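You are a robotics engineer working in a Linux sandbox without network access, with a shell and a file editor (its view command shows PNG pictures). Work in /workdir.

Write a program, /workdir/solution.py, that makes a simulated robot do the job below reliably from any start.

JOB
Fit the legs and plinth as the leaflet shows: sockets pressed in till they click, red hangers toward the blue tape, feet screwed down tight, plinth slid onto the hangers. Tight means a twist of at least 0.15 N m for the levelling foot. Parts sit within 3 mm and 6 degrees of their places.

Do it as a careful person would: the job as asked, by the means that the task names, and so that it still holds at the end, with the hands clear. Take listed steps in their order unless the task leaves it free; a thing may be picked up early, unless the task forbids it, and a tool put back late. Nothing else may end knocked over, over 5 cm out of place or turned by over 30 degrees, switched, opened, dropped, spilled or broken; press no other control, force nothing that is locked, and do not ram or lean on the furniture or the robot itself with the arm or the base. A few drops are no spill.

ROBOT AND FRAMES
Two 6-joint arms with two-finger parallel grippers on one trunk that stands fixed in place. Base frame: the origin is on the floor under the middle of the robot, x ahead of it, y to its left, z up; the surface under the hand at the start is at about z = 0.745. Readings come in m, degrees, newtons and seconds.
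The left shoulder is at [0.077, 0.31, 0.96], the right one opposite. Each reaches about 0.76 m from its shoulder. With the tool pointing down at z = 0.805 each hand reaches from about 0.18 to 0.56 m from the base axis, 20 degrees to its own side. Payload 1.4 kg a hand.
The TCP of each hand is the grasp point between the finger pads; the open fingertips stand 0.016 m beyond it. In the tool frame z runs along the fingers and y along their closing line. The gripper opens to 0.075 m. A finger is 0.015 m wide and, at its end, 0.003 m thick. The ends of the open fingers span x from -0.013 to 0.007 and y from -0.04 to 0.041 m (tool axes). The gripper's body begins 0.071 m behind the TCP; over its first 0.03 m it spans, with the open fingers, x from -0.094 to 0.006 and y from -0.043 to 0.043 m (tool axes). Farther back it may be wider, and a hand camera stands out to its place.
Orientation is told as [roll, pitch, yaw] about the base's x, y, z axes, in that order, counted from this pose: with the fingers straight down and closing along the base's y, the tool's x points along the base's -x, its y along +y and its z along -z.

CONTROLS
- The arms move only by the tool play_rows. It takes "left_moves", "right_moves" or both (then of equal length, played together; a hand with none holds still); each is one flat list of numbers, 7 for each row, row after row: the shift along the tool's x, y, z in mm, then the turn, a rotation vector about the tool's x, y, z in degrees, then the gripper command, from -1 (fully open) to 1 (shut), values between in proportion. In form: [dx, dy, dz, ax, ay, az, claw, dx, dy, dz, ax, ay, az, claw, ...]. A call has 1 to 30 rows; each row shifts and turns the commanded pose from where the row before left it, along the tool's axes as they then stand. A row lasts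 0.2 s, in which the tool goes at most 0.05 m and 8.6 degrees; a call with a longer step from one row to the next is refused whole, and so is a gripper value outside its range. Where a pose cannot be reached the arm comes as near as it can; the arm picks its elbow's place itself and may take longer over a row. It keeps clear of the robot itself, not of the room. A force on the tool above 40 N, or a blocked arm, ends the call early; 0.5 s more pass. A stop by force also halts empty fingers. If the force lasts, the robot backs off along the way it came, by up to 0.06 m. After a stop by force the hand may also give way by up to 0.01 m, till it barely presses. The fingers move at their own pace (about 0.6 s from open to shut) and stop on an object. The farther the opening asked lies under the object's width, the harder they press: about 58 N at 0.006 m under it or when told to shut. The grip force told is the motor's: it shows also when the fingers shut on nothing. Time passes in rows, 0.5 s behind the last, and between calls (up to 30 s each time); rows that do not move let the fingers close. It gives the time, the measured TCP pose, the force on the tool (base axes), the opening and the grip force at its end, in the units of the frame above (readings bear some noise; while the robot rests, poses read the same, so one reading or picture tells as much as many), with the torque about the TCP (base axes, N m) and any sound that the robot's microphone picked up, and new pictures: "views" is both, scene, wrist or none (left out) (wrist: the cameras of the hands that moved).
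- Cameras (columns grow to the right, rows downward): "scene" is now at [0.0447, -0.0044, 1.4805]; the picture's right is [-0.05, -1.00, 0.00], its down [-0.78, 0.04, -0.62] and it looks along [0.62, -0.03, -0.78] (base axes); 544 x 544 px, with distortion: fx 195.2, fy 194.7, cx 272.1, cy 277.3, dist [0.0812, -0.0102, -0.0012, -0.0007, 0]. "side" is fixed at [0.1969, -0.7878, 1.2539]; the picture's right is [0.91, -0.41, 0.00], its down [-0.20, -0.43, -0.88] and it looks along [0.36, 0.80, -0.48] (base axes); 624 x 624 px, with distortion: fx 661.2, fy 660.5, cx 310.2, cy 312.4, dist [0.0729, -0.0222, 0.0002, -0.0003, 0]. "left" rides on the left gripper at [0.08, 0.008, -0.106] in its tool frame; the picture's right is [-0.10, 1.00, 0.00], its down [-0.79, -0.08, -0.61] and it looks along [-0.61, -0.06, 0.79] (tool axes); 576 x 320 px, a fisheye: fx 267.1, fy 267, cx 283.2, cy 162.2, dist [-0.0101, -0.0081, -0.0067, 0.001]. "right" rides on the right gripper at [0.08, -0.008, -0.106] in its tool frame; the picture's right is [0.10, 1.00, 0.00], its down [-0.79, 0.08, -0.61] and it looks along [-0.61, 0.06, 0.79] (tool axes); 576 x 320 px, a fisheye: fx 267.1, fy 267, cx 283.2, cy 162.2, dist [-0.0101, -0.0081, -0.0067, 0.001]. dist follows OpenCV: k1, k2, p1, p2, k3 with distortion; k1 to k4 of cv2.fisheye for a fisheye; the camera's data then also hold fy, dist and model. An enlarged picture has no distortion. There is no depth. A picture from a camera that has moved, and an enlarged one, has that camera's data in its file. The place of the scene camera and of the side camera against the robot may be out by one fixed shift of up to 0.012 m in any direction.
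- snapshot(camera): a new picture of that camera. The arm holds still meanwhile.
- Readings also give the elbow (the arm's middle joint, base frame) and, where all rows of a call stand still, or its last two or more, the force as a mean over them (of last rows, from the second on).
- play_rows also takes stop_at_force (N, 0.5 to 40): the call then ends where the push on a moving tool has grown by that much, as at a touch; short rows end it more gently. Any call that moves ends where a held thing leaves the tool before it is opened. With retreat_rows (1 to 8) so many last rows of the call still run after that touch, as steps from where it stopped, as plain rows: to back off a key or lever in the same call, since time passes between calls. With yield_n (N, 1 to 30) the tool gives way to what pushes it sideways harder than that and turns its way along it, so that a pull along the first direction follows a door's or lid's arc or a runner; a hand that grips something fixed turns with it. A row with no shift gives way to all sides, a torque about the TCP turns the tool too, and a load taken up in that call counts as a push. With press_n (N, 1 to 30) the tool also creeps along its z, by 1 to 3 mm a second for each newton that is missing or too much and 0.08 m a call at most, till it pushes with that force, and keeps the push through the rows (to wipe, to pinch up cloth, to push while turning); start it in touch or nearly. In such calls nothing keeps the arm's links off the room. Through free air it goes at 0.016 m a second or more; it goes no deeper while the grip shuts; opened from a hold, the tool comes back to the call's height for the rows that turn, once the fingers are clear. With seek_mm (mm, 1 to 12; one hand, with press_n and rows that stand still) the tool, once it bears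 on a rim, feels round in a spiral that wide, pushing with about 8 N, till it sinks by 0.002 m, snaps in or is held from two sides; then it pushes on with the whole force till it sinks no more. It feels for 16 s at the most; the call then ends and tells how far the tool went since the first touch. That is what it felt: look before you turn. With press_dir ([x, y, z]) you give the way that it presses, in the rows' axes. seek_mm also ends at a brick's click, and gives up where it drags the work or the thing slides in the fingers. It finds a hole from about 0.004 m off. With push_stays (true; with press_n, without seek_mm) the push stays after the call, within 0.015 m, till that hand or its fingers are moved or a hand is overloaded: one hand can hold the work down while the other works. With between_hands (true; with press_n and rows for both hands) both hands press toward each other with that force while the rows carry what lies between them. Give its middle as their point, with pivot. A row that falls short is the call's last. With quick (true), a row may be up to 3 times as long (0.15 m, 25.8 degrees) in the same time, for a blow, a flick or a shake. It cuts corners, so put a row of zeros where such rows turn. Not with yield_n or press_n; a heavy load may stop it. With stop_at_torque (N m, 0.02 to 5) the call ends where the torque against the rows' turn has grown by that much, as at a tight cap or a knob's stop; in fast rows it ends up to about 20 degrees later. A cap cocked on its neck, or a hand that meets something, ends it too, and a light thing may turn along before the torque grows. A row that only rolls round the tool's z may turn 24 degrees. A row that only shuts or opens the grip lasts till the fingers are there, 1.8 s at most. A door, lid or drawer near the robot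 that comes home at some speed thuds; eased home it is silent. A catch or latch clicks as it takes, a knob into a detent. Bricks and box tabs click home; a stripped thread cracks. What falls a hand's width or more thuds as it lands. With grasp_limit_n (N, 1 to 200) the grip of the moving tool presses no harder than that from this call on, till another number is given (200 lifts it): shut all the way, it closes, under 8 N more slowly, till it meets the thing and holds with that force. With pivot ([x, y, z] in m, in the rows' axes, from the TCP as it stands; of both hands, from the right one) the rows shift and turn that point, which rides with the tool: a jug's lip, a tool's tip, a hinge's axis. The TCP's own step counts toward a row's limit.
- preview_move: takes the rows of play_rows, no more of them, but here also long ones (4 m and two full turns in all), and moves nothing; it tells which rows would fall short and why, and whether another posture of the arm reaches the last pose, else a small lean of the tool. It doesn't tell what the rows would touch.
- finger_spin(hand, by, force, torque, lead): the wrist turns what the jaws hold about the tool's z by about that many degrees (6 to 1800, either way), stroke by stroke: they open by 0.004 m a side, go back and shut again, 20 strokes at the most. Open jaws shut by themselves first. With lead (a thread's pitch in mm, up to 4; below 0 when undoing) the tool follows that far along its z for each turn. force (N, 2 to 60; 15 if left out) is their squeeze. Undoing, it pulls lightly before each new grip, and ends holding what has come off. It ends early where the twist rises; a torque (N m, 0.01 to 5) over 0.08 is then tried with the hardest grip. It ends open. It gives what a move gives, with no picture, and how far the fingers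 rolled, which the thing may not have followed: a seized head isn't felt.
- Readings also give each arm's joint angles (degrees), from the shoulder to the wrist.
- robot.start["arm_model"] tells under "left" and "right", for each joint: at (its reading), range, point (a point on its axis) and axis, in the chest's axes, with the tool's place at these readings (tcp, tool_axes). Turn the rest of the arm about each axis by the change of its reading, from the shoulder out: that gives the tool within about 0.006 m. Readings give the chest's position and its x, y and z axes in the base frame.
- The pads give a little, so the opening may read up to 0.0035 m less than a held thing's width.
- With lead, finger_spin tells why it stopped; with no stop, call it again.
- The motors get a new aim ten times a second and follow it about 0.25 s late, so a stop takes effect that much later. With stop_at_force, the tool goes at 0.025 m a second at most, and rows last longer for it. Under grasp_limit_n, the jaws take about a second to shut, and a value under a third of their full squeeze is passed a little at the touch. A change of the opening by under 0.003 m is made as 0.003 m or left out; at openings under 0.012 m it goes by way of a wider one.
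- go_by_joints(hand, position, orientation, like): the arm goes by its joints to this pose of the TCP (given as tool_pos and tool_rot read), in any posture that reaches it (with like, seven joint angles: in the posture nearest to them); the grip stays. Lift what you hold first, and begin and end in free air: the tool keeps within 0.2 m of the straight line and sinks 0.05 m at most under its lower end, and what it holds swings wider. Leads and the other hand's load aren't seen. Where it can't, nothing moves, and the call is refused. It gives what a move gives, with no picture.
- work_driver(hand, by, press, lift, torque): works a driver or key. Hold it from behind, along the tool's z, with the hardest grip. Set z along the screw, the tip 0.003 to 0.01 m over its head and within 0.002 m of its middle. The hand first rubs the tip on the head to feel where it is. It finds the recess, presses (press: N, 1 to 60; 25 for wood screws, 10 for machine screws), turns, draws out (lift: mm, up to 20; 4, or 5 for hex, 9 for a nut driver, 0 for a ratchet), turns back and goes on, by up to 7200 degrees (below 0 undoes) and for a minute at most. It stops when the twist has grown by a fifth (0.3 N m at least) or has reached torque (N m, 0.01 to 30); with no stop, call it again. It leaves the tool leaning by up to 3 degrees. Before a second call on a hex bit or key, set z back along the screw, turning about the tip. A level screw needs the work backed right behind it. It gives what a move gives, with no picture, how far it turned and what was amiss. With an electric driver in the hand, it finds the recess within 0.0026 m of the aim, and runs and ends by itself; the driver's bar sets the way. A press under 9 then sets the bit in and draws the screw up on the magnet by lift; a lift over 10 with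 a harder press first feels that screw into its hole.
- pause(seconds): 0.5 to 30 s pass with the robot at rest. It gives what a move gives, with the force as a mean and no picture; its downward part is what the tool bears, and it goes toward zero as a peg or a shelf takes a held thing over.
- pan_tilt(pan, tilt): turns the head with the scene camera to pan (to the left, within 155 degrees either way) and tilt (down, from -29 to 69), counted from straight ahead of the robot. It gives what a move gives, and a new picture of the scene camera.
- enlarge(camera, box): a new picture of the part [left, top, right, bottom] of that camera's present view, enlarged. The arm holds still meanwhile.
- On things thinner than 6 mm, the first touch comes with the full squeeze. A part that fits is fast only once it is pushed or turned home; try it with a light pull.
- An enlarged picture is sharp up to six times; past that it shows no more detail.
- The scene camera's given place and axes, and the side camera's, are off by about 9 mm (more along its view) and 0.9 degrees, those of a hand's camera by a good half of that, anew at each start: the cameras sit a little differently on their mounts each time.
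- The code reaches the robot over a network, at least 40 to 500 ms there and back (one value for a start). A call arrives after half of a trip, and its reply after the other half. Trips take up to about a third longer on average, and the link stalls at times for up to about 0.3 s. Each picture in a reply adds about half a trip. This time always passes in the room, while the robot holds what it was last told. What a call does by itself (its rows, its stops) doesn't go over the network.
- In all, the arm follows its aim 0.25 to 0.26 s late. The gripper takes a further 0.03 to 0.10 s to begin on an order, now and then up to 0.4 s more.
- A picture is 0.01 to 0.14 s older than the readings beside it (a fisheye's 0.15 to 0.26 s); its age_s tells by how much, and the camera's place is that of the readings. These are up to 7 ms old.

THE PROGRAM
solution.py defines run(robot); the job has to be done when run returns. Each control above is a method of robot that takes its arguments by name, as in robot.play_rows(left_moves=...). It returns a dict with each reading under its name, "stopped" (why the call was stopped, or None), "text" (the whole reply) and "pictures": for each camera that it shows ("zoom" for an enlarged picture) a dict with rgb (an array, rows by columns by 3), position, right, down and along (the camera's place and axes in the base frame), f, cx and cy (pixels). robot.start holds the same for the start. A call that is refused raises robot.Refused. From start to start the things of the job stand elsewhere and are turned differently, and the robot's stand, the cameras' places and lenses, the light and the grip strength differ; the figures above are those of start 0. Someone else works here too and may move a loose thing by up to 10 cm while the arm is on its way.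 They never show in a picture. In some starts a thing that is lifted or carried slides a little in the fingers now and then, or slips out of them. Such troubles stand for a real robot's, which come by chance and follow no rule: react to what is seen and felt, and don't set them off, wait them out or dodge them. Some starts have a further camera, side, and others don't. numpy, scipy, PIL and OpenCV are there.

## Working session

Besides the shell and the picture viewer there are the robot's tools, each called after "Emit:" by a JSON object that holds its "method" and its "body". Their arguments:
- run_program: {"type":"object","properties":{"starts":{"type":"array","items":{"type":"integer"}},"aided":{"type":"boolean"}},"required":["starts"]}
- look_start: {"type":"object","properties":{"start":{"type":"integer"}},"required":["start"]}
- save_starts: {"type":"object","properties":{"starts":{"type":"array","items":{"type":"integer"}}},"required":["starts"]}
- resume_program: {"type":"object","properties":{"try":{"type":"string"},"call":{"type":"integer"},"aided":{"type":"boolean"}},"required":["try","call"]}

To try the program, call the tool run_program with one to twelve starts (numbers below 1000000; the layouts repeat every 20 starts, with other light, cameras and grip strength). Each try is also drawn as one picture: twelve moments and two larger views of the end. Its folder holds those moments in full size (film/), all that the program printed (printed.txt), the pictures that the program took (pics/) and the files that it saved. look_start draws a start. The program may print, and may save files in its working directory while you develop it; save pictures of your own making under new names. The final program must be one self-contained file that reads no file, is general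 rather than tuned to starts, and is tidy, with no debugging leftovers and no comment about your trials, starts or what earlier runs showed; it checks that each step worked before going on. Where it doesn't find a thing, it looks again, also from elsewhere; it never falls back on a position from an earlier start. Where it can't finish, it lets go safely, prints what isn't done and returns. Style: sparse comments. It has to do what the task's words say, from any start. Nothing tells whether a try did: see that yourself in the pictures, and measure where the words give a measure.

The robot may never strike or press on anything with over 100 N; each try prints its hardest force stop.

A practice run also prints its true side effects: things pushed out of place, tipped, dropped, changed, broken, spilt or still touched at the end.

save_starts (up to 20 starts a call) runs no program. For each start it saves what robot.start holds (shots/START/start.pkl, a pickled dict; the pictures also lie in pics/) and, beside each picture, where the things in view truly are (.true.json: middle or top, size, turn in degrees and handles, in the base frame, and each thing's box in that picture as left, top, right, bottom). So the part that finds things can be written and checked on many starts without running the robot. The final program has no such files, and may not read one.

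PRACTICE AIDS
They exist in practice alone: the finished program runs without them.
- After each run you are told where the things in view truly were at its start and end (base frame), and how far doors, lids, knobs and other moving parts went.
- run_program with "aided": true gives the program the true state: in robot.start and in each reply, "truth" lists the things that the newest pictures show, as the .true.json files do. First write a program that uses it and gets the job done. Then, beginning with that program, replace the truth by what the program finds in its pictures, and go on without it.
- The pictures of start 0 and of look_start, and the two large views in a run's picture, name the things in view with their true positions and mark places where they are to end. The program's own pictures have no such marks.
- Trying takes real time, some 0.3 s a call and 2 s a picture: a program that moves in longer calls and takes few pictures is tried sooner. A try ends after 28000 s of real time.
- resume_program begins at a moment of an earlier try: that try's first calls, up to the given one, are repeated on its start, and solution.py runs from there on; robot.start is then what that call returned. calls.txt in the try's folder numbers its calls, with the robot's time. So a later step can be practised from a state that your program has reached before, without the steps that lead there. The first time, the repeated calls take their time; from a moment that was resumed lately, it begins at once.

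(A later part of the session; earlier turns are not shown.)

```bash
cd /workdir && awk -F'[][ ]' '$2>=664 && $2<=940' runs/045_start461/log.txt | grep -vE " #[0-9]+ (floor|in hand)" | cut -c1-150 | tr -s ' ' | head -90
```

```text
[664 1093] #154 fitted foot 0.96/131 [-0.1 -0. 11.6 0.3 0.2 0. ]
[664 1093] inspect foot [ 0.02 -0.08 11.52] lean 0.36 felt 11.19 False
[664 1093] STEP foot 11
[670 1107] #156 fitted foot 0.93/136 [-0.7 -1.1 14.5 0.1 0.3 0. ]
[670 1107] stroke: gap 14.02 [ 0.29 -0.64 14.02] yaw -109.12 [0.49 0. ] False False
[675 1118] wound 104.5 105 False None [-0.01, -0.09, 0.04] 43.0
[679 1120] #158 fitted foot 0.98/137 [-0.5 0.1 8.8 6.4 0.7 -0. ]
[679 1120] stroke: gap 11.07 [-0.56 -0.16 8.98] yaw -109.54 [0.49 0. ] False False
[684 1133] wound 104.62 105 False None [-0.06, -0.06, 0.06] 42.0
[688 1135] #160 fitted foot 0.94/137 [-0.3 -1.4 9.3 1.4 0.5 0. ]
[688 1135] stroke: gap 9.65 [-0.55 -0.17 9.65] yaw -109.7 [0.49 0. ] False False
[693 1148] wound 105.04 105 False None [-0.03, -0.13, 0.06] 43.1
[697 1150] #162 fitted foot 0.91/133 [ 0.5 -0.8 8.6 1.1 -0.1 -0.1]
[697 1150] stroke: gap 8.83 [0.21 0.01 8.89] yaw -109.74 [0.49 0. ] False False
[702 1167] wound 103.97 105 False None [0.0, -0.08, 0.11] 42.1
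[706 1169] #164 fitted foot 0.91/133 [ 0.6 -0.7 7.6 1.6 0.1 -0.1]
[706 1169] stroke: gap 7.91 [0.32 0.04 7.86] yaw -109.62 [0.49 0. ] False False
[712 1183] wound 104.88 105 False None [-0.05, -0.14, 0.06] 42.9
[716 1185] #166 fitted foot 0.98/135 [-0.6 -1.6 5.3 5.6 0.8 -0. ]
[716 1185] stroke: gap 6.98 [-0.93 -0.28 5.84] yaw -109.53 [0.49 0. ] False False
[721 1198] wound 105.21 105 False None [-0.04, -0.11, 0.06] 42.5
[725 1200] #168 fitted foot 0.93/132 [-0.4 -1.2 5.9 1.4 0.5 0.1]
[725 1200] stroke: gap 6.16 [-0.52 -0.15 6.21] yaw -109.49 [0.49 0. ] False False
[730 1213] wound 105.04 105 False None [0.02, -0.06, 0.05] 42.7
[734 1215] #170 fitted foot 0.94/133 [-0.8 0. 3.1 7.4 1.6 0. ]
[734 1215] stroke: gap 5.23 [-0.71 -0.21 3.37] yaw -109.46 [0.49 0. ] False False
[739 1228] wound 104.7 105 False None [-0.01, -0.05, 0.05] 42.7
[743 1230] #172 fitted foot 0.93/131 [ 0.2 -0.9 4.2 1.6 0.2 0.1]
[743 1230] stroke: gap 4.36 [-0.04 -0.05 4.45] yaw -109.44 [0.49 0. ] False False
[748 1244] wound 104.85 105 False None [-0.03, -0.06, 0.04] 42.6
[752 1246] #174 fitted foot 0.93/131 [ 0.9 -0.8 3.4 1.4 -0.2 0.1]
[752 1246] stroke: gap 3.58 [0.53 0.07 3.66] yaw -109.51 [0.49 0. ] False False
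[757 1260] wound 104.81 105 False None [-0.04, -0.1, 0.11] 42.9
[761 1262] #176 fitted foot 0.92/132 [ 0.3 -0.1 2.4 1.7 -0.1 0. ]
[761 1262] stroke: gap 2.7 [0.16 0.02 2.56] yaw -109.36 [0.49 0. ] False False
[766 1276] wound 104.87 105 False None [-0.07, -0.1, 0.09] 42.3
[770 1278] #178 fitted foot 0.94/133 [ 1.1 -0.1 -0.4 7.2 1.7 -0. ]
[770 1278] stroke: gap 1.69 [1.08 0.17 0.01] yaw -109.42 [0.49 0. ] False False
[777 1298] wound 104.74 105 True None [-0.06, -0.12, 0.09] 43.0
[781 1301] #180 fitted foot 0.94/132 [ 0.3 -0.8 0.9 0.5 0.1 0.1]
[781 1301] stroke: gap 0.96 [ 0.1 -0.01 1.14] yaw -109.27 [0.49 0. ] False False
[788 1321] wound 105.02 105 True None [-0.02, -0.05, 0.07] 42.2
[792 1324] #182 fitted foot 0.94/130 [-0.4 -1.3 -0.2 1. 0.6 0. ]
[792 1324] stroke: gap 0.13 [-0.48 -0.14 0.13] yaw -109.34 [0.49 0. ] False False
[799 1340] ! play_rows None stopped in row 14 (left hand): the torque grew by the amount asked; the commanded pose is now the measured one
[800 1340] wound 36.47 105 True stopped in row 14 (left hand): the torque grew by the amount asked; the commanded pose is now the measured one [0.0,
[802 1344] twist 2.48 [0.06, -0.09, 0.14] [-1.5 1.8 8.5] 43.1
[803 1345] twist 1.63 [0.04, -0.03, 0.23] [ 2.1 -0.5 10. ] 43.1
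[804 1346] twist 1.36 [-0.05, -0.16, 0.21] [0.8 1.8 9. ] 43.1
[805 1346] twist 1.42 [-0.08, -0.06, 0.26] [ 0.8 -0.2 10. ] 43.1
[806 1347] twist 1.24 [-0.07, 0.03, 0.28] [ 2. 0.1 11.5] 43.1
[807 1348] twist 0.76 [-0.1, -0.01, 0.28] [ 1.6 0. 10.7] 43.1
[808 1349] twist 0.96 [-0.08, -0.03, 0.3] [ 2. -0.6 9.8] 43.1
[809 1350] twist 0.66 [-0.13, -0.02, 0.25] [ 0.5 0. 10.5] 43.1
[810 1350] twist 0.56 [-0.11, 0.02, 0.32] [0.7 0.3 9.3] 43.1
[811 1352] ! play_rows None stopped in row 3 (left hand): the arm was blocked; the commanded pose is now the measured one
[812 1353] harder 0.62 [-0.05, -0.1, -0.03] [-3.7 3.4 -1. ] 43.1
[813 1356] ! play_rows None stopped in row 12 (left hand): the arm was blocked; the commanded pose is now the measured one
[814 1357] harder 1.45 [-0.01, 0.01, -0.05] [ 2.7 -1.2 -0.4] 43.1
[815 1360] ! play_rows None stopped in row 12 (left hand): the arm was blocked; the commanded pose is now the measured one
[816 1361] harder 1.55 [0.01, 0.03, 0.02] [ 1.5 -1. -0.3] 43.1
[817 1364] ! play_rows None stopped in row 12 (left hand): the arm was blocked; the commanded pose is now the measured one
[818 1365] harder 1.25 [-0.01, 0.01, -0.01] [ 2.4 -0.5 -0.7] 43.1
[822 1367] #184 fitted foot 0.93/133 [ 0.8 -0.2 0.5 0.5 0.3 0. ]
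[822 1367] stroke: gap -0.31 [0.06 0.06 0.66] yaw -116.18 [ 0.51 -0. ] False False
[825 1375] STEP foot 11
[828 1377] #186 fitted foot 1.00/131 [-1. -0.4 1.1 -0. 0.2 -0. ]
[828 1377] stroke: gap 0.61 [-0.01 -0.15 0.61] yaw -115.4 [ 0.51 -0. ] False False
[834 1386] ! play_rows None stopped in row 3 (left hand): the torque grew by the amount asked; the commanded pose is now the measured one
[835 1387] wound 2.68 90 True stopped in row 3 (left hand): the torque grew by the amount asked; the commanded pose is now the measured one [0.04, -
[837 1390] twist 2.11 [0.03, -0.16, 0.14] [-1.5 2.3 7. ] 42.3
[838 1391] twist 1.0 [-0.06, -0.13, 0.32] [-0.5 0.2 9.2] 42.3
[839 1392] twist 0.66 [-0.06, -0.12, 0.31] [ 0.9 0.4 10.8] 42.3
[840 1393] twist 0.59 [-0.06, -0.11, 0.35] [ 2.2 -1.5 10.5] 42.2
[841 1394] harder 1.33 [-0.12, -0.19, 0.36] [ 2.1 0.1 12.7] 42.2
[842 1395] ! play_rows None stopped in row 1 (left hand): the arm was blocked; the commanded pose is now the measured one
[843 1396] harder -0.52 [-0.01, -0.06, -0.02] [ 0.5 -1.1 -1.2] 42.2
[844 1399] ! play_rows None stopped in row 11 (left hand): the arm was blocked; the commanded pose is now the measured one
[845 1400] harder 1.49 [0.0, 0.0, 0.03] [ 2.1 -1.2 0.5] 42.2
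[846 1404] ! play_rows None stopped in row 12 (left hand): the arm was blocked; the commanded pose is now the measured one
[847 1404] harder 1.47 [-0.02, 0.01, 0.0] [ 2.7 -1.6 -0.2] 42.2
[851 1406] #188 fitted foot 0.96/132 [0.5 0.6 0.3 0.4 0.2 0.1]
[851 1406] stroke: gap 0.44 [0.01 0.47 0.36] yaw -120.29 [ 0.52 -0. ] False False
[854 1413] STEP foot 11
[857 1415] #190 fitted foot 0.95/131 [-0.9 -0.1 0.4 0.2 0.2 0. ]
[857 1415] stroke: gap -0.07 [-0.04 0.03 -0.07] yaw -120.69 [ 0.52 -0. ] False False
[863 1423] ! play_rows None stopped in row 3 (left hand): the torque grew by the amount asked; the commanded pose is now the measured one
[864 1424] wound 2.11 75 True stopped in row 3 (left hand): the torque grew by the amount asked; the commanded pose is now the measured one [-0.02, 
[866 1428] twist 1.75 [0.14, -0.04, 0.26] [ 2.7 -1. 7.5] 42.5
[867 1428] twist 0.65 [0.12, -0.12, 0.44] [-2.6 2.4 9.3] 42.5
```

```bash
cd /workdir && awk -F'[][ ]' '$2>940' runs/045_start461/log.txt | grep -E "stroke: gap|STEP" | awk '/STEP/{print;next} NR%5==0' | cut -c1-120 | tr -s ' ' | head -50; echo; awk -F'[][ ]' '$2>=2170 && $2<=2292' runs/045_start461/log.txt | grep -E "wound|twist|harder|stroke" | cut -c1-130 | tr -s ' ' | tail -22
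```

```text
[1039 1669] stroke: gap 0.52 [0.02 0.17 0.52] yaw -128.08 [ 0.54 -0. ] False False
[1127 1795] STEP foot 11
[1217 1917] stroke: gap 0.56 [-0.02 -0.53 0.54] yaw -128.31 [ 0.55 -0. ] False False
[1323 2067] stroke: gap 0.44 [ 0.04 0.36 -0.39] yaw -133.22 [ 0.56 -0.01] False False
[1326 2072] STEP foot 11
[1383 2170] STEP foot 11
[1437 2257] STEP foot 11
[1440 2258] stroke: gap 0.83 [-0.29 1.37 0.83] yaw -144.57 [ 0.56 -0.01] False False
[1518 2387] STEP foot 11
[1521 2389] stroke: gap 1.04 [-0.11 0.12 1.04] yaw -151.84 [ 0.57 -0. ] False False
[1639 2576] stroke: gap 0.2 [-0.07 0.56 0.52] yaw -162.87 [0.58 0.01] False False
[1714 2697] STEP foot 11
[1717 2698] stroke: gap 0.77 [0.11 2.52 0.77] yaw -165.16 [0.59 0.02] False False
[1791 2823] STEP foot 11
[1794 2824] stroke: gap 0.13 [0.23 0.75 0.13] yaw -173.74 [0.57 0.04] False False
[1861 2921] STEP foot 11
[1888 2968] stroke: gap -0.16 [-0.53 0.31 -0.12] yaw -176.76 [0.57 0.04] False False
[1980 3120] STEP foot 11
[2070 3248] stroke: gap -0.18 [ 0.14 -0.03 -0.18] yaw 176.51 [0.56 0.06] False False
[2179 3404] stroke: gap -0.07 [ 0.22 -0.07 -0.07] yaw 172.88 [0.56 0.05] False False
[2204 3441] STEP foot 11
[2251 3506] stroke: gap 0.19 [ 0.39 -0.18 0.12] yaw 171.97 [0.56 0.05] False False
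[2291 3567] STEP foot 13

[2237 3487] twist 1.88 [0.15, 0.16, 0.28] [ 2.4 2.7 10.3] 42.1
[2238 3488] twist 0.63 [0.12, 0.15, 0.39] [4.5 2.1 9.8] 42.1
[2239 3488] twist 0.21 [0.21, 0.15, 0.5] [-2.6 0.1 8.5] 42.1
[2241 3491] harder -1.26 [0.02, 0.04, 0.18] [-5.9 -2.5 -0.5] 42.1
[2243 3495] harder -0.22 [0.03, 0.01, 0.14] [ 1. 0.5 -1. ] 42.1
[2245 3499] harder 0.15 [0.05, 0.05, 0.16] [0.4 0.6 0.5] 42.1
[2247 3504] harder -0.02 [0.03, -0.04, 0.09] [-4.9 -2.6 -1.5] 42.0
[2251 3506] stroke: gap 0.19 [ 0.39 -0.18 0.12] yaw 171.97 [0.56 0.05] False False
[2257 3517] wound 1.8 60 True stopped in row 3 (right hand): the torque grew by the amount asked; the commanded pose is now the 
[2259 3520] twist 1.3 [0.13, -0.04, 0.29] [3.1 1.5 7. ] 41.8
[2260 3521] twist 0.65 [0.13, 0.17, 0.58] [5.6 2. 9.6] 41.8
[2261 3522] twist 0.27 [0.05, 0.11, 0.62] [ 2. 0.3 10.6] 41.8
[2263 3525] harder -1.56 [0.0, 0.04, 0.14] [-5.5 -1.2 -0.9] 41.8
[2265 3529] harder -0.71 [-0.02, -0.01, 0.14] [-1.9 -1.1 -1.1] 41.8
[2267 3533] harder -0.12 [0.03, -0.01, 0.19] [-4.9 -0.9 -0.8] 41.8
[2269 3538] harder -0.42 [-0.05, 0.11, 0.18] [2.9 2. 0.4] 41.8
[2273 3540] stroke: gap 0.24 [-0.57 0.35 0.48] yaw 173.0 [0.56 0.05] False False
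[2280 3549] wound 1.63 60 True stopped in row 3 (right hand): the torque grew by the amount asked; the commanded pose is now the
[2282 3552] twist 1.18 [0.13, 0.05, 0.3] [5.4 2.9 9.4] 42.1
[2283 3553] twist 0.53 [0.11, 0.12, 0.47] [ 2.7 1.2 10.1] 42.1
[2284 3554] harder 0.51 [0.16, 0.07, 0.58] [ 3.3 1.3 14. ] 42.1
[2288 3559] stroke: gap 0.27 [ 0.11 -0.06 0.53] yaw 172.63 [0.56 0.05] True False
```

```bash
cd /workdir && cat src/i_job.py
```

```text
# ---------------------------------------------------------------- the job

# To start a part by one corner: that corner's distance from the axis and height (mm), the tilt, how far it is set in (mm),
# and the force that holds it down.
CORNERS = {SOCKET: (24, -10, 7, 2.2, 4.5), POST: (18.4, 0, 10, 6, 3), HANGER: (18.8, 0, 10, -5, 3)}
PITCH, FOOT_WIDTH = 3 * MM, 42.4 * MM
# The twist that makes a foot tight, and the greater one that is ordered, as the joints' friction takes its share (N m).
TIGHT, TWIST = 0.15, 0.55
# What it takes to slide the floor over its mat (N).
FLOOR_FRICTION = 2.7


def hooked(T):
    """Whether the plinth, at T in its seat's axes, has both clips round their hangers and not in front of them."""
    return np.abs(apply(T, [[0.085, 0, 0.035], [-0.085, 0, 0.035]])[:, 1]).max() < 4.2 * MM


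class Job(Hands):
    def see_board(self, views, thing):
        """Finds the floor in a wide and a close view, leaving out of it a part whose pose is in doubt."""
        scene, B = self.scene, self.scene.board.T
        shape, blockers = scene.assembly(thing), self.blockers(scene.loose)
        if thing and thing is not self.held:
            blockers.append(thing.blocker(2.5 * MM))
        best, above = Fit(B), blockers + [part.blocker(1.5 * MM) for part in scene.fitted]
        for prior in (spread(3, 0.8, self.arm.pose, B), spread([12, 12, 3], [0.8, 0.8, 3]), spread([45, 45, 3], [0.8, 0.8, 10])):
            found = fit(shape, hunt(shape, B, views[0], prior, blockers).T, views, spread(3, 0.8), blockers, reaches=(3, 2, 2))
            best = max(best, found, key=lambda f: f.merit)
            bare = fit(BOARD.shape, best.T, views[:1], spread(0.01, 0.01), above, reaches=(2,))
            if bare.good(0.85, 40):
                break
        dbg(f"floor {bare.support:.2f}", views[0], shape, B, best, blockers)  #DBG
        if not (best.good(0.7) or bare.good(0.8, 40)):
            raise Trouble("the floor is not where it was")
        scene.move_board(best.T)
        return best.T

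    def see_fitted(self, view, B, place):
        """Fits the part at a place; it may have sunk to its seat, and lean a little."""
        others = [(p.kind.shape.solids, B @ p.at, 0.3 * MM) for p in self.scene.places if p.thing and p is not place]
        blockers = self.blockers(self.scene.loose) + others + [(BOARD.shape.solids, B, -1 * MM)]
        kind, seat = place.kind, B @ place.T
        prior = spread([1.2, 1.2, 2.5 + 0.4 * place.height / MM], 2)
        found = hunt(kind.shape, raised(seat, place.height * 0.7), view, prior, blockers)
        dbg("fitted " + kind.name, view, kind.shape, seat, found, blockers)  #DBG
        return found

    def look_at(self, place):
        """Looks at a place and measures the held part anew. Returns the floor's pose as the hand sees it, and the close view."""
        seat = self.scene.board.T @ place.T
        axis = seat[:3, 3] + UP * np.array([[BOARD_Z - seat[2, 3]], [TOUCH[place.kind]]])
        parts = [around(apply(seat, place.kind.shape.corners), 0.015)] + ([self.held_corners()] if self.held else [])
        views = [self.arm.look(np.concatenate([around(axis, margin)] + parts)) for margin in (0.13, 0.045)]
        if self.held:
            self.in_hand(views[1])
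        return self.see_board(views, place.thing), views[1]

    def approach(self, place):
        """Brings the held part over its place. Returns the seat's pose on the floor, which follows a post that leans."""
        arm, kind = self.arm, place.kind
        for _ in range(3):
            aimed = self.scene.board.T @ place.T @ WAITING[kind] @ inv(self.H)
            self.travel(aimed if kind is PLINTH else lifted(arm, aimed))
            B, view = self.look_at(place)
            seated = B @ place.T @ inv(self.H)
            room = self.plan.bulk(self.held).room(seated, hand_balls(arm.hand, arm.width, arm.width))
            free = min(freedom(arm, seated), freedom(arm, seated, UP * TOUCH[kind]))
            if free < 0 or room < -5 * MM or angle(seated[:3, 2], -UP) > 72:
                raise Trouble(f"the {kind.name} does not lie in the fingers as it should")
            change = offset(aimed, B @ place.T @ WAITING[kind] @ inv(self.H))
            if size(change[:3]) < 8 * MM and size(change[3:]) < 0.12:
                break
        if place.base is None or place.base.kind is not POST:
            return place.T
        found, foot = self.see_fitted(view, B, place.base), B @ place.base.T
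        if found.count > 40 and found.support < 0.5:
            raise Trouble("the post is not in its place")
        if not found.good() or size(off_axis(POST, found.T, foot, view)[:2]) > 4 * MM:
            return place.T
        top = apply(found.T, UP * 0.078)
        ray = top - view.T[:3, 3]
        x, y, _ = apply(inv(foot), top + ray * (apply(foot, UP * 0.078)[2] - top[2]) / ray[2])
        log("  post's top", x / MM, y / MM)  #DBG
        return shift(*np.clip([x, y], -2 * MM, 2 * MM)) @ place.T

    def poise(self, place, on_floor, start):
        """Brings the held part by sight to `start` in the seat's axes, and returns the seat's pose."""
        seat = self.scene.board.T @ on_floor
        self.glide(raised(seat @ start, 6 * MM) @ inv(self.H), 8 * MM)
        for _ in range(2):
            self.glide(seat @ start @ inv(self.H), 4 * MM)
            self.arm.settle(seat @ start @ inv(self.H), 1 * MM, 2)
            seat = self.look_at(place)[0] @ on_floor
            miss = offset(self.arm.pose @ self.H, seat @ start)
            log("  poised", mmdeg(miss))  #DBG
            if size(miss[:3]) > 15 * MM:
                raise Trouble(f"the {place.kind.name} or the floor has moved")
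            if size(miss[:3]) < 3.5 * MM:
                break
        self.arm.settle(seat @ start @ inv(self.H), 0.8 * MM, 2)
        return seat

    def bearing(self, share=0.5):
        """Returns what makes an order from a pose of the held part and a force on a point of it."""
        arm, H = self.arm, self.H
        bias = offset(arm.read, arm.ordered) * share
        return lambda T, force, at=(0, 0, 0): arm.pushing(nudged(arm.aim(T @ inv(H)), bias), force, apply(H, at))

    def height(self, seat):
        return (inv(seat) @ self.arm.pose @ self.H)[2, 3]

    def start_by_corner(self, place, on_floor, attempt):
        """Dips one corner in with the part tilted, draws it against the sides, and sets the part upright."""
        kind = place.kind
        radius, low, tilt, inset, weight = CORNERS[kind]

        def at(d, degrees, share, depth):
            corner, R = (d * radius + UP * low) * MM, turn(np.cross(UP, d) * math.radians(degrees))
            return pose(R, corner - d * inset * share * MM + UP * (TOUCH[kind] - depth * MM)) @ pose(None, -corner)

        ways = [unit([x, y, 0]) for x, y in square(2)]
        tools = np.array([self.scene.board.T @ on_floor @ at(d, tilt, 1, -4) @ inv(self.H) for d in ways])
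        room = self.plan.bulk(self.held).room(tools, hand_balls(self.arm.hand, self.arm.width, self.arm.width))
        cost = strain(self.arm, tools) + crowding(room + 2 * MM)
        d = ways[np.argsort(cost)[attempt % max(1, np.sum(cost < cost.min() + 8))]]
        seat = self.poise(place, on_floor, at(d, tilt, 1, -4))
        bear, corner, down = self.bearing(), (d * radius + UP * low) * MM, -UP * weight
        side = seat[:3, :3] @ d * np.sign(inset) * 2.8
        sway = np.cross(UP, side) * (0.45 if kind is SOCKET else 0)
        rows = [bear(seat @ at(d, tilt, 1, depth), down * t, corner)
                for depth, t in ((-2, 0), (0, 0.2), (1.5, 0.6), (2, 1), (2, 1))]
        rows += [bear(seat @ at(d, tilt, 1 - t, 2), down + side * t + sway * s, corner)
                 for t, s in zip(np.minimum(np.arange(1, 13) / 8, 1), np.tile([1, 1, -1, -1], 3))]
        rows += [bear(seat @ at(d, degrees, 0, 2), down - UP + side, corner) for degrees in np.linspace(tilt, -1, 10)]
        rows += [bear(seat @ at(d, 0, 0, 2 + i * 0.4) @ rot("z", 1.2 * math.sin(i * 1.3)), down - UP + side * t, corner * t)
                 for i, t in enumerate(np.linspace(1, 0, 15))]
        self.go(rows)
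        log("  corner", seat[:3, :3] @ d, cost, "lean", angle(self.arm.pose[:3, 2], -UP), "depth", (TOUCH[kind] - self.height(seat)) / MM, mmdeg(offset(seat, self.arm.pose @ self.H)))  #DBG
        return seat, bear, self.height(seat) < TOUCH[kind] - 6.5 * MM or self.seen_in(place, on_floor, 2.3 * MM)

    def start_foot(self, place, on_floor, attempt):
        """Stirs the stem round on the post. It is in when pushes from all sides no longer shift it."""
        seat = self.poise(place, on_floor, shift(z=TOUCH[FOOT] + 4 * MM))
        bear, touch, tips = self.bearing(), raised(seat, TOUCH[FOOT] - 2 * MM), []
        rows = [bear(raised(touch, z * MM), -UP * force) for z, force in ((4, 0), (2, 0.5), (0, 1.5), (0, 3), (0, 3))]
        rows += [bear(touch, np.array([math.cos(a) * force, math.sin(a) * force, -3]))
                 for a, force in zip(np.arange(24) * 0.8 + attempt, np.linspace(0.8, 2.6, 24))]
        self.go(rows + [bear(touch, -UP * 3)])
        log("  stirred", (TOUCH[FOOT] - self.height(seat)) / MM, mmdeg(offset(seat, self.arm.pose @ self.H)))  #DBG
        for x, y in ((1, 0), (-1, 0), (0, 1), (0, -1)):
            self.go([bear(touch, np.array([x * force, y * force, -1.5])) for force in (0, 1, 2, 3, 3)])
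            tips.append((self.arm.pose @ self.H)[:2, 3])
        self.go([bear(touch, -UP * 2)] * 2)
        log("  side test", np.ptp(tips, axis=0) / MM, (TOUCH[FOOT] - self.height(seat)) / MM)  #DBG
        travel = np.ptp(tips, axis=0).max()
        return seat, bear, travel < 7.5 * MM or travel < 12 * MM and self.seen_in(place, on_floor, 0.8 * MM)

    def start_plinth(self, place, on_floor, attempt):
        """Lays the plinth against the hangers, and slides it to and fro on them till the clips drop on."""
        def at(x, y, depth):
            return shift(x * MM, y * MM, TOUCH[PLINTH] - depth * MM)

        seat = self.poise(place, on_floor, at(0, 2, -5))
        bear, against, middle = self.bearing(1), -seat[:3, 1] * 1.5, (0, 0, 30 * MM)
        rows = [bear(seat @ at(0, 2 - 3.5 * t, -5 + 2 * t), against * t, middle) for t in (0.25, 0.5, 0.75, 1, 1)]
        rows += [bear(seat @ at(0, -1.5, depth), against - UP * force, middle)
                 for depth, force in ((-1, 0.5), (1, 1.5), (3, 2.5), (4, 3), (5, 3))]
        self.go(rows)
        for span in (4, 8, 12):
            log("  plinth", (TOUCH[PLINTH] - self.height(seat)) / MM, mmdeg(offset(seat, self.arm.pose @ self.H)))  #DBG
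            if self.height(seat) < TOUCH[PLINTH] - 6 * MM:
                break
            self.go([bear(seat @ at(span * math.sin(a) * (-1)**attempt, -1, 5) @ rot("y", 0.7 * math.sin(3 * a)),
                          against * math.cos(a / 2)**2 - UP * 3, middle) for a in np.linspace(0, 2 * math.pi, 25)])
        return seat, bear, self.seen_in(place, on_floor, 5.5 * MM)

    def seen_in(self, place, on_floor, depth):
        """Whether the held part is seen on the seat's axis, and by `depth` lower than where it first touches."""
        T = inv(self.look_at(place)[0] @ on_floor) @ self.arm.pose @ self.H
        log("  in?", T[0, 3] / MM, T[1, 3] / MM, (TOUCH[place.kind] - T[2, 3]) / MM, yaw_of(T))  #DBG
        return T[2, 3] < TOUCH[place.kind] - depth and (hooked(T) if place.kind is PLINTH else size(T[:2, 3]) < 3.5 * MM)

    def draw_out(self, place, on_floor, bear):
        """Lifts the held part a little after a miss. Returns whether it has come free."""
        T = self.arm.pose @ self.H
        self.go([bear(raised(T, z) @ rot("z", math.sin(i * 1.3)), UP * 0) for i, z in enumerate(np.linspace(0, 11 * MM, 8))]
                + [bear(raised(T, 11 * MM), UP * 0)])
        return place.kind is not SOCKET or not self.seen_in(place, on_floor, 0.5 * MM)

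    def slide_home(self, seat, bear, force):
        """Works the part down to its seat with small wriggles."""
        spin = 0.3 if self.held.kind is PLINTH else 1.0
        heights = np.r_[np.arange(self.height(seat), -2 * MM, -2.5 * MM), [-2 * MM] * 6]
        wriggled = [raised(seat, z) @ rot("z", spin * math.sin(i * 1.3)) @ rot("xy"[i // 4 % 2], 0.6 * math.sin(i * 1.57))
                    for i, z in enumerate(heights)]
        self.go([bear(T, -UP * force) for T in wriggled + [seat]])
        log("  slid", mmdeg(offset(seat, self.arm.pose @ self.H)))  #DBG

    def press_home(self, seat, bear):
        """Presses harder and harder till the socket clicks. Returns whether it did."""
        arm, last = self.arm, 4
        arm.heard = ""
        for force in (14, 22, 30, 38):
            stop = arm.play([bear(seat, -UP * f) for f in np.linspace(last, force, 4)] + [bear(seat, -UP * force)] * 2)
            log("  press", force, mmdeg(offset(seat, arm.pose @ self.H)), arm.force, stop, arm.heard)  #DBG
            if "snap" in arm.heard or stop:
                break
            last = force
        arm.play(line(arm.ordered, bear(seat, -UP * 2), 10 * MM, 3))
        return "snap" in arm.heard

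    def first_turn(self, seat, bear):
        """Turns a foot as far as the hand can go round, so that its thread holds."""
        start = raised(seat, self.height(seat))
        turns = [start @ rot("z", -degrees) for degrees in range(0, 150, 6)]
        tools = np.array(turns) @ inv(self.H)
        room = self.plan.bulk(self.held).room(tools, hand_balls(self.arm.hand, self.arm.width, self.arm.width + PLAY))
        count = max(1, np.cumprod((room > 3 * MM) & (freedom(self.arm, tools) > 5)).sum())
        self.go([bear(T, -UP * 3) for T in turns[:count]])
        log("  first turn", count * 6, mmdeg(offset(seat, self.arm.pose @ self.H)))  #DBG

    def fit_held(self, place):
        kind, thing = place.kind, self.held
        start = {FOOT: self.start_foot, PLINTH: self.start_plinth}.get(kind, self.start_by_corner)
        on_floor = self.approach(place)
        place.tries = max(1, place.tries)
        for attempt in range(6):
            seat, bear, started = start(place, on_floor, attempt)
            if started or not self.draw_out(place, on_floor, bear):
                break
        else:
            raise Trouble(f"the {kind.name} does not go in")
        self.scene.loose.remove(thing)
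        place.fill(thing, self.height(seat))
        self.push_home(place, seat, bear)

    def push_home(self, place, seat, bear):
        thing, clicked = place.thing, False
        if place.kind is SOCKET:
            clicked = self.press_home(seat, bear)
        elif place.kind is FOOT:
            self.first_turn(seat, bear)
        else:
            self.slide_home(seat, bear, 2 + 2 * min(place.tries, 4))
        place.fill(thing, 0 if clicked else self.height(seat))
        place.done = clicked
        thing.T = self.scene.board.T @ place.at
        self.open(thing, self.held_width + 1 * MM)
        self.inspect(place, clicked)

    def inspect(self, place, clicked):
        """Looks at a part that has been let go at its place, and notes whether it is home."""
        kind, felt = place.kind, place.height
        B, view = self.look_at(place)
        found = self.see_fitted(view, B, place)
        miss, lean = off_axis(kind, found.T, B @ place.T, view), angle(found.T[:3, 2], B[:3, 2])
        log("  inspect", kind.name, miss / MM, "lean", lean, "felt", felt / MM, clicked)  #DBG
        if not found.good(0.55, 20) or not (hooked(inv(B @ place.T) @ found.T) if kind is PLINTH else size(miss[:2]) < 5 * MM):
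            raise Trouble(f"the {kind.name} is not seen in its place")
        if kind is SOCKET:
            place.done = miss[2] < (3.5 * MM if clicked else 1 * MM * (place.tries > 1))
        elif kind is not FOOT:
            place.done = min(miss[2], (miss[2] + felt) / 2) < (1.5 + 0.7 * place.tries) * MM and lean < 5
        place.fill(place.thing, 0 if place.done else miss[2])
        self.scene.move_board(B)

    def regrip(self, move):
        """Takes hold of a part that is at its place. Returns the floor's pose as the hand sees it."""
        place = move.thing.place
        for _ in range(2):
            before = move.thing.T
            self.hover(move)
            B, view = self.look_at(place)
            if size(offset(before, move.thing.T)[:3]) < 8 * MM:
                break
        found = self.see_fitted(view, B, place)
        miss = off_axis(place.kind, found.T, B @ place.T, view)
        if not found.good(0.55, 20) or size(miss[:2]) > 8 * MM:
            raise Trouble(f"the {place.kind.name} is not seen in its place")
        middle = place.kind.shape.middle
        move.thing.T = moved(found.T, apply(B @ place.T, middle) + miss - apply(found.T, middle))
        self.take(move)
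        return B

    def finish(self, place):
        """Pushes again on a part that is at its place but not home, or starts it anew if it is not really in."""
        thing = place.thing
        place.tries += 1
        move = self.plan.hold_for(thing, fitting=True)
        if move.cost == np.inf:
            raise Trouble(f"the {place.kind.name} cannot be gripped where it is")
        seat = self.regrip(move) @ place.T
        bear = self.bearing(0)
        if (self.height(seat) > TOUCH[place.kind] - 2 * MM or place.tries % 4 == 0) and self.draw_out(place, place.T, bear):
            place.clear()
            self.scene.loose.append(thing)
            self.glide(raised(seat, TOUCH[place.kind] + 10 * MM) @ inv(self.H), 4 * MM)
            self.fit_held(place)
        else:
            self.push_home(place, seat, bear)

    def twist(self, more):
        """Twists the held foot while pressing on it, so that the floor stays put. Returns the degrees by which it gives."""
        arm, before = self.arm, self.arm.read
        arm.play(line(arm.ordered, arm.pushing(before, -UP * 10 * more, self.H[:3, 3], -UP * TWIST * more), 12 * MM, 2))
        log("    harder" if more > 1 else "    twist", -math.degrees(offset(before, arm.read)[5]), arm.reply[arm.hand + "_ft_torque"], arm.force, arm.width / MM)  #DBG
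        return -math.degrees(offset(before, arm.read)[5])

    def holds_twist(self):
        """Whether the held foot comes to a stand, and then bears well over the twist that makes it tight."""
        self.twist(1)
        if all(self.twist(1) >= 0.6 for _ in range(8)):
            return False
        for _ in range(4):
            self.twist(1.35)
            if self.arm.torque > 3 * TIGHT:
                break
        return self.arm.torque > 2 * TIGHT

    def wind(self, T, span, near):
        """Turns the held foot through one stroke, slowly when it is near its seat. Returns the turn and whether it is tight."""
        arm, start, tight = self.arm, self.arm.read, False

        def order(degrees, force):
            return arm.pushing(arm.aim(T @ rot("z", -degrees) @ inv(self.H)), -UP * force, self.H[:3, 3])

        if near:
            self.go([order(0, force) for force in (2, 4, 6, 8)])
        stop = arm.play([order(s, 8 if near else 2) for s in np.linspace(0, span, 1 + math.ceil(span / (3 if near else 8)))[1:]],
                        stop_at_torque=0.15 if near else 0.25)
        log("  wound", -math.degrees(offset(start, arm.read)[5]), span, near, stop, arm.reply[arm.hand + "_ft_torque"], arm.width / MM)  #DBG
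        if stop and arm.width > FOOT_WIDTH - 6 * MM:
            arm.grip(0, grasp_limit_n=200)
            tight = self.holds_twist()
        return -math.degrees(offset(start, arm.read)[5]), tight

    def screw(self, place):
        """Turns a foot down stroke by stroke till it is seen on its seat and holds against the twist."""
        foot, gaps, sunk, tight, near, before = place.thing, [], 0.0, False, False, None
        arm, G, span = self.plan.stroke(foot)
        if not span:
            raise Trouble("the foot cannot be turned where it is")
        foot.T = planned = pose(None, foot.T[:3, 3])
        self.hover(Move(0, arm, foot, G=G, width=FOOT_WIDTH))
        self.H = inv(G)
        for _ in range(10 + 1500 // span):
            B, view = self.look_at(place)
            found = self.see_fitted(view, B, place)
            miss = off_axis(FOOT, found.T, B @ place.T, view)
            if not found.good(0.5, 20) or size(miss[:2]) > 6 * MM:
                raise Trouble("the foot is not on its post")
            gaps.append(miss[2] + sunk)
            gap = np.median(gaps[-5:]) - sunk
            dragged = near and wrap(yaw_of(before) - yaw_of(B)) > 8
            log("  stroke: gap", gap / MM, miss / MM, "yaw", yaw_of(B), B[:2, 3], tight, dragged)  #DBG
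            place.done = (tight or dragged) and min(gap, miss[2]) < 1.5 * MM
            place.fill(foot, 0 if place.done else gap)
            T, before = pose(None, (B @ place.at)[:3, 3] + miss * [1, 1, 0]), B
            if place.done or size((T - planned)[:2, 3]) > 12 * MM:
                break
            self.go([arm.aim(T @ rot("z", -s) @ G) for s in np.arange(max(0, -math.degrees(offset(T @ G, arm.pose)[5])), 4, -8)])
            self.glide(T @ G, 10 * MM)
            arm.settle(T @ G, 1.5 * MM, 2)
            near = gap - PITCH * span / 360 < 1 * MM
            arm.grip(0, grasp_limit_n=200 if near else 25)
            if abs(arm.width - FOOT_WIDTH) > 4 * MM:
                raise Trouble("the foot is not in the fingers")
            turned, tight = self.wind(T, span, near)
            sunk += PITCH * turned / 360
            arm.play(line(arm.ordered, arm.read, 10 * MM))
            arm.grip(FOOT_WIDTH + PLAY, grasp_limit_n=200)
        self.scene.move_board(self.scene.board.T)
        self.open(foot, FOOT_WIDTH)

    def carry_out(self, move, place=None):
        log("MOVE", move.arm.hand, move.thing.kind.name, move.cost, move.last, move.start[:3, 3], move.goal[:3, 3], angle((move.start @ move.G)[:3, 2], -UP), angle((move.goal @ move.G)[:3, 2], -UP))  #DBG
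        if self.fetch(move):
            if move.last:
                self.fit_held(place)
            else:
                self.put_down(move.goal)

    def drag(self, goal):
        """Slides the floor by the gripped part. Its friction is ordered as a force, lest the soft wrist lever the part up."""
        arm, start = self.arm, self.scene.board.T
        grasped, under = inv(start) @ arm.pose, [(x, y, 0) for x, y in square(0.2)]
        pulls = unit(apply(goal, under) - apply(start, under)) * FLOOR_FRICTION / len(under)

        def order(B, share):
            twist = np.cross(apply(B, under) - (B @ grasped)[:3, 3], pulls).sum(0)
            return arm.pushing(arm.aim(B @ grasped), pulls.sum(0) * share, twist=twist * share)

        self.go([order(start, share) for share in (0.3, 0.6, 0.9)] + [order(B, 1) for B in line(start, goal, 4 * MM, 1.2)]
                + [order(goal, share) for share in (1, 1, 1, 0.6, 0.3, 0)])
        self.scene.move_board(arm.pose @ inv(grasped))
        log("  dragged", mmdeg(offset(goal, self.scene.board.T)), mmdeg(offset(goal @ grasped, arm.pose)), arm.force)  #DBG

    def shift_board(self):
        """Draws the floor by a fitted part to where the rest of the work is within easy reach, if it is not now."""
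        scene, plan = self.scene, self.plan
        for B in plan.better_board():
            move = cheapest(plan.hold_for(thing, B) for thing in scene.fitted if thing.place.done and thing.kind in (SOCKET, POST))
            way = line(scene.board.T, B, 20 * MM)
            blocking = {thing for T in [scene.board.T] + way for thing in plan.intruders(BOARD, T, 12 * MM)}
            clearing = [plan.out_of_the_way(thing, *way) for thing in blocking]
            if max(m.cost for m in [move] + clearing) >= GRAZING:
                continue
            if clearing:
                self.carry_out(cheapest(clearing))
                return True
            log("DRAG", move.arm.hand, mmdeg(offset(scene.board.T, B)))  #DBG
            start = scene.board.T
            self.regrip(move)
            if size(offset(start, scene.board.T)[:3]) < 10 * MM:
                self.drag(B)
            self.open(move.thing, move.width)
            self.survey()
            return True
        return False

    def centre_plinth(self):
        """The plinth has play on its hangers. Slides it to the middle if it is well off that, and returns whether it did."""
        place, off = self.scene.places[-1], self.scene.plinth_shift()
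        move = self.plan.hold_for(place.thing)
        if abs(off) < 1.5 * MM or place.tries > 4 or move.cost >= GRAZING:
            place.done = abs(off) < 3 * MM
            return False
        place.tries += 1
        arm, along = move.arm, self.regrip(move)[:3, 0]
        goal = moved(arm.pose, -along * off)
        self.go([arm.pushing(moved(arm.ordered, -along * off * t), UP * 1.5 * t, self.H[:3, 3]) for t in (0.3, 0.7, 1, 1)])
        log("  centring", off / MM, mmdeg(offset(goal, arm.pose)), arm.force)  #DBG
        arm.settle(goal, 0.6 * MM, 5)
        log("  centred", mmdeg(offset(goal, arm.pose)), arm.force)  #DBG
        self.open(place.thing, move.width)
        return True

    def next_place(self):
        """Near sockets go in first, so that the floor can be drawn by them; of the other parts the far ones."""
        for kind in PARTS:
            todo = [place for place in self.scene.places if place.kind is kind and not place.done]
            if todo:
                return min(todo, key=lambda p: (self.scene.board.T @ p.T)[0, 3] * (1 if kind is SOCKET else -1) - bool(p.thing))
        return None

    def step(self, place, begun):
        """Does one thing toward filling the place. Returns the part that it has begun with, if any."""
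        if (not place.thing or place.tries > 1) and sum(p.done for p in self.scene.places) >= 2 and self.shift_board():
            return None
        if place.thing:
            return self.screw(place) if place.kind is FOOT else self.finish(place)
        for thing in self.scene.loose:
            if place.kind is PLINTH and on_clips(thing):
                return self.stand_up(thing)
        move = self.plan.towards(place, begun)
        if move.cost == np.inf:
            raise Trouble(f"no {place.kind.name} can be brought to its place")
        self.carry_out(move, place)
        return move.thing

    def let_go(self):
        """After trouble: leaves the held part where it is safe, and takes the hand away."""
        arm = self.arm
        if self.held and not self.held.place:
            try:
                self.go(line(arm.ordered, arm.read) + line(arm.read, arm.aim(lifted(arm, arm.pose, arm.pose[2, 3] + 0.03)), 8 * MM))
                return self.set_aside()
            except Trouble:
                log("TROUBLE in let_go", traceback.format_exc()[-60:])  #DBG
                if self.held:
                    below = self.scene.grounded(self.held.kind.shape, arm.pose @ self.H)
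                    arm.play(line(arm.ordered, arm.aim(below @ inv(self.H)), 8 * MM), stop_at_force=8)
        if arm:
            arm.play(line(arm.ordered, arm.read, 10 * MM))
            self.held = None
            arm.grip(arm.width + PLAY if arm.claw > 0.9 else arm.width, grasp_limit_n=200)
            arm.play(line(arm.ordered, arm.aim(lifted(arm, backed(arm.pose, 0.05))), 10 * MM))

    def prepare(self, attempt):
        for arm in self.arms:
            self.park(arm)
        if attempt:
            self.robot.pan_tilt(pan=(-1)**attempt * 8, tilt=50)
            self.scene.forget()
        self.survey()
        before = self.scene.board.T
        learnt = [self.calibrate(arm) for arm in self.arms]
        self.survey()
        if not all(learnt) or size(offset(before, self.scene.board.T) * [1, 1, 1, 0.1, 0.1, 0.1]) > 3 * MM:
            raise Trouble("the hands' cameras do not agree with the head's")

    def work(self):
        prepared, begun, troubles, trouble = False, None, 0, None
        for _ in range(150):
            try:
                if trouble:
                    self.let_go()
                    self.plan.vary(1.5 * (troubles - 1))
                if troubles > 8:
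                    break
                if not prepared:
                    self.prepare(troubles)
                    prepared, troubles, trouble = True, 0, None
                    self.look_for(*PARTS)
                if trouble or self.next_place() is None:
                    self.survey()
                place = self.next_place()
                if place is None:
                    if self.centre_plinth():
                        continue
                    return
                if trouble and troubles > 1 and not place.thing:
                    self.look_again(place.kind)
                elif trouble:
                    self.look_for(PLINTH)
                done, trouble = sum(p.done for p in self.scene.places), None
                begun = self.step(place, begun)
                if sum(p.done for p in self.scene.places) > done:
                    troubles = 0
                    self.plan.vary(0)
            except Exception as error:
                log("TROUBLE", error if isinstance(error, Trouble) else traceback.format_exc())  #DBG
                troubles, trouble = troubles + 1, error
        print("Giving up:", trouble or "no headway")


def run(robot):
    job = Job(robot)
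    job.work()
    undone = [place.kind.name for place in job.scene.places if not place.done]
    if undone:
        print("Not done:", ", ".join(f"{undone.count(name)} x {name}" for name in dict.fromkeys(undone)))
```

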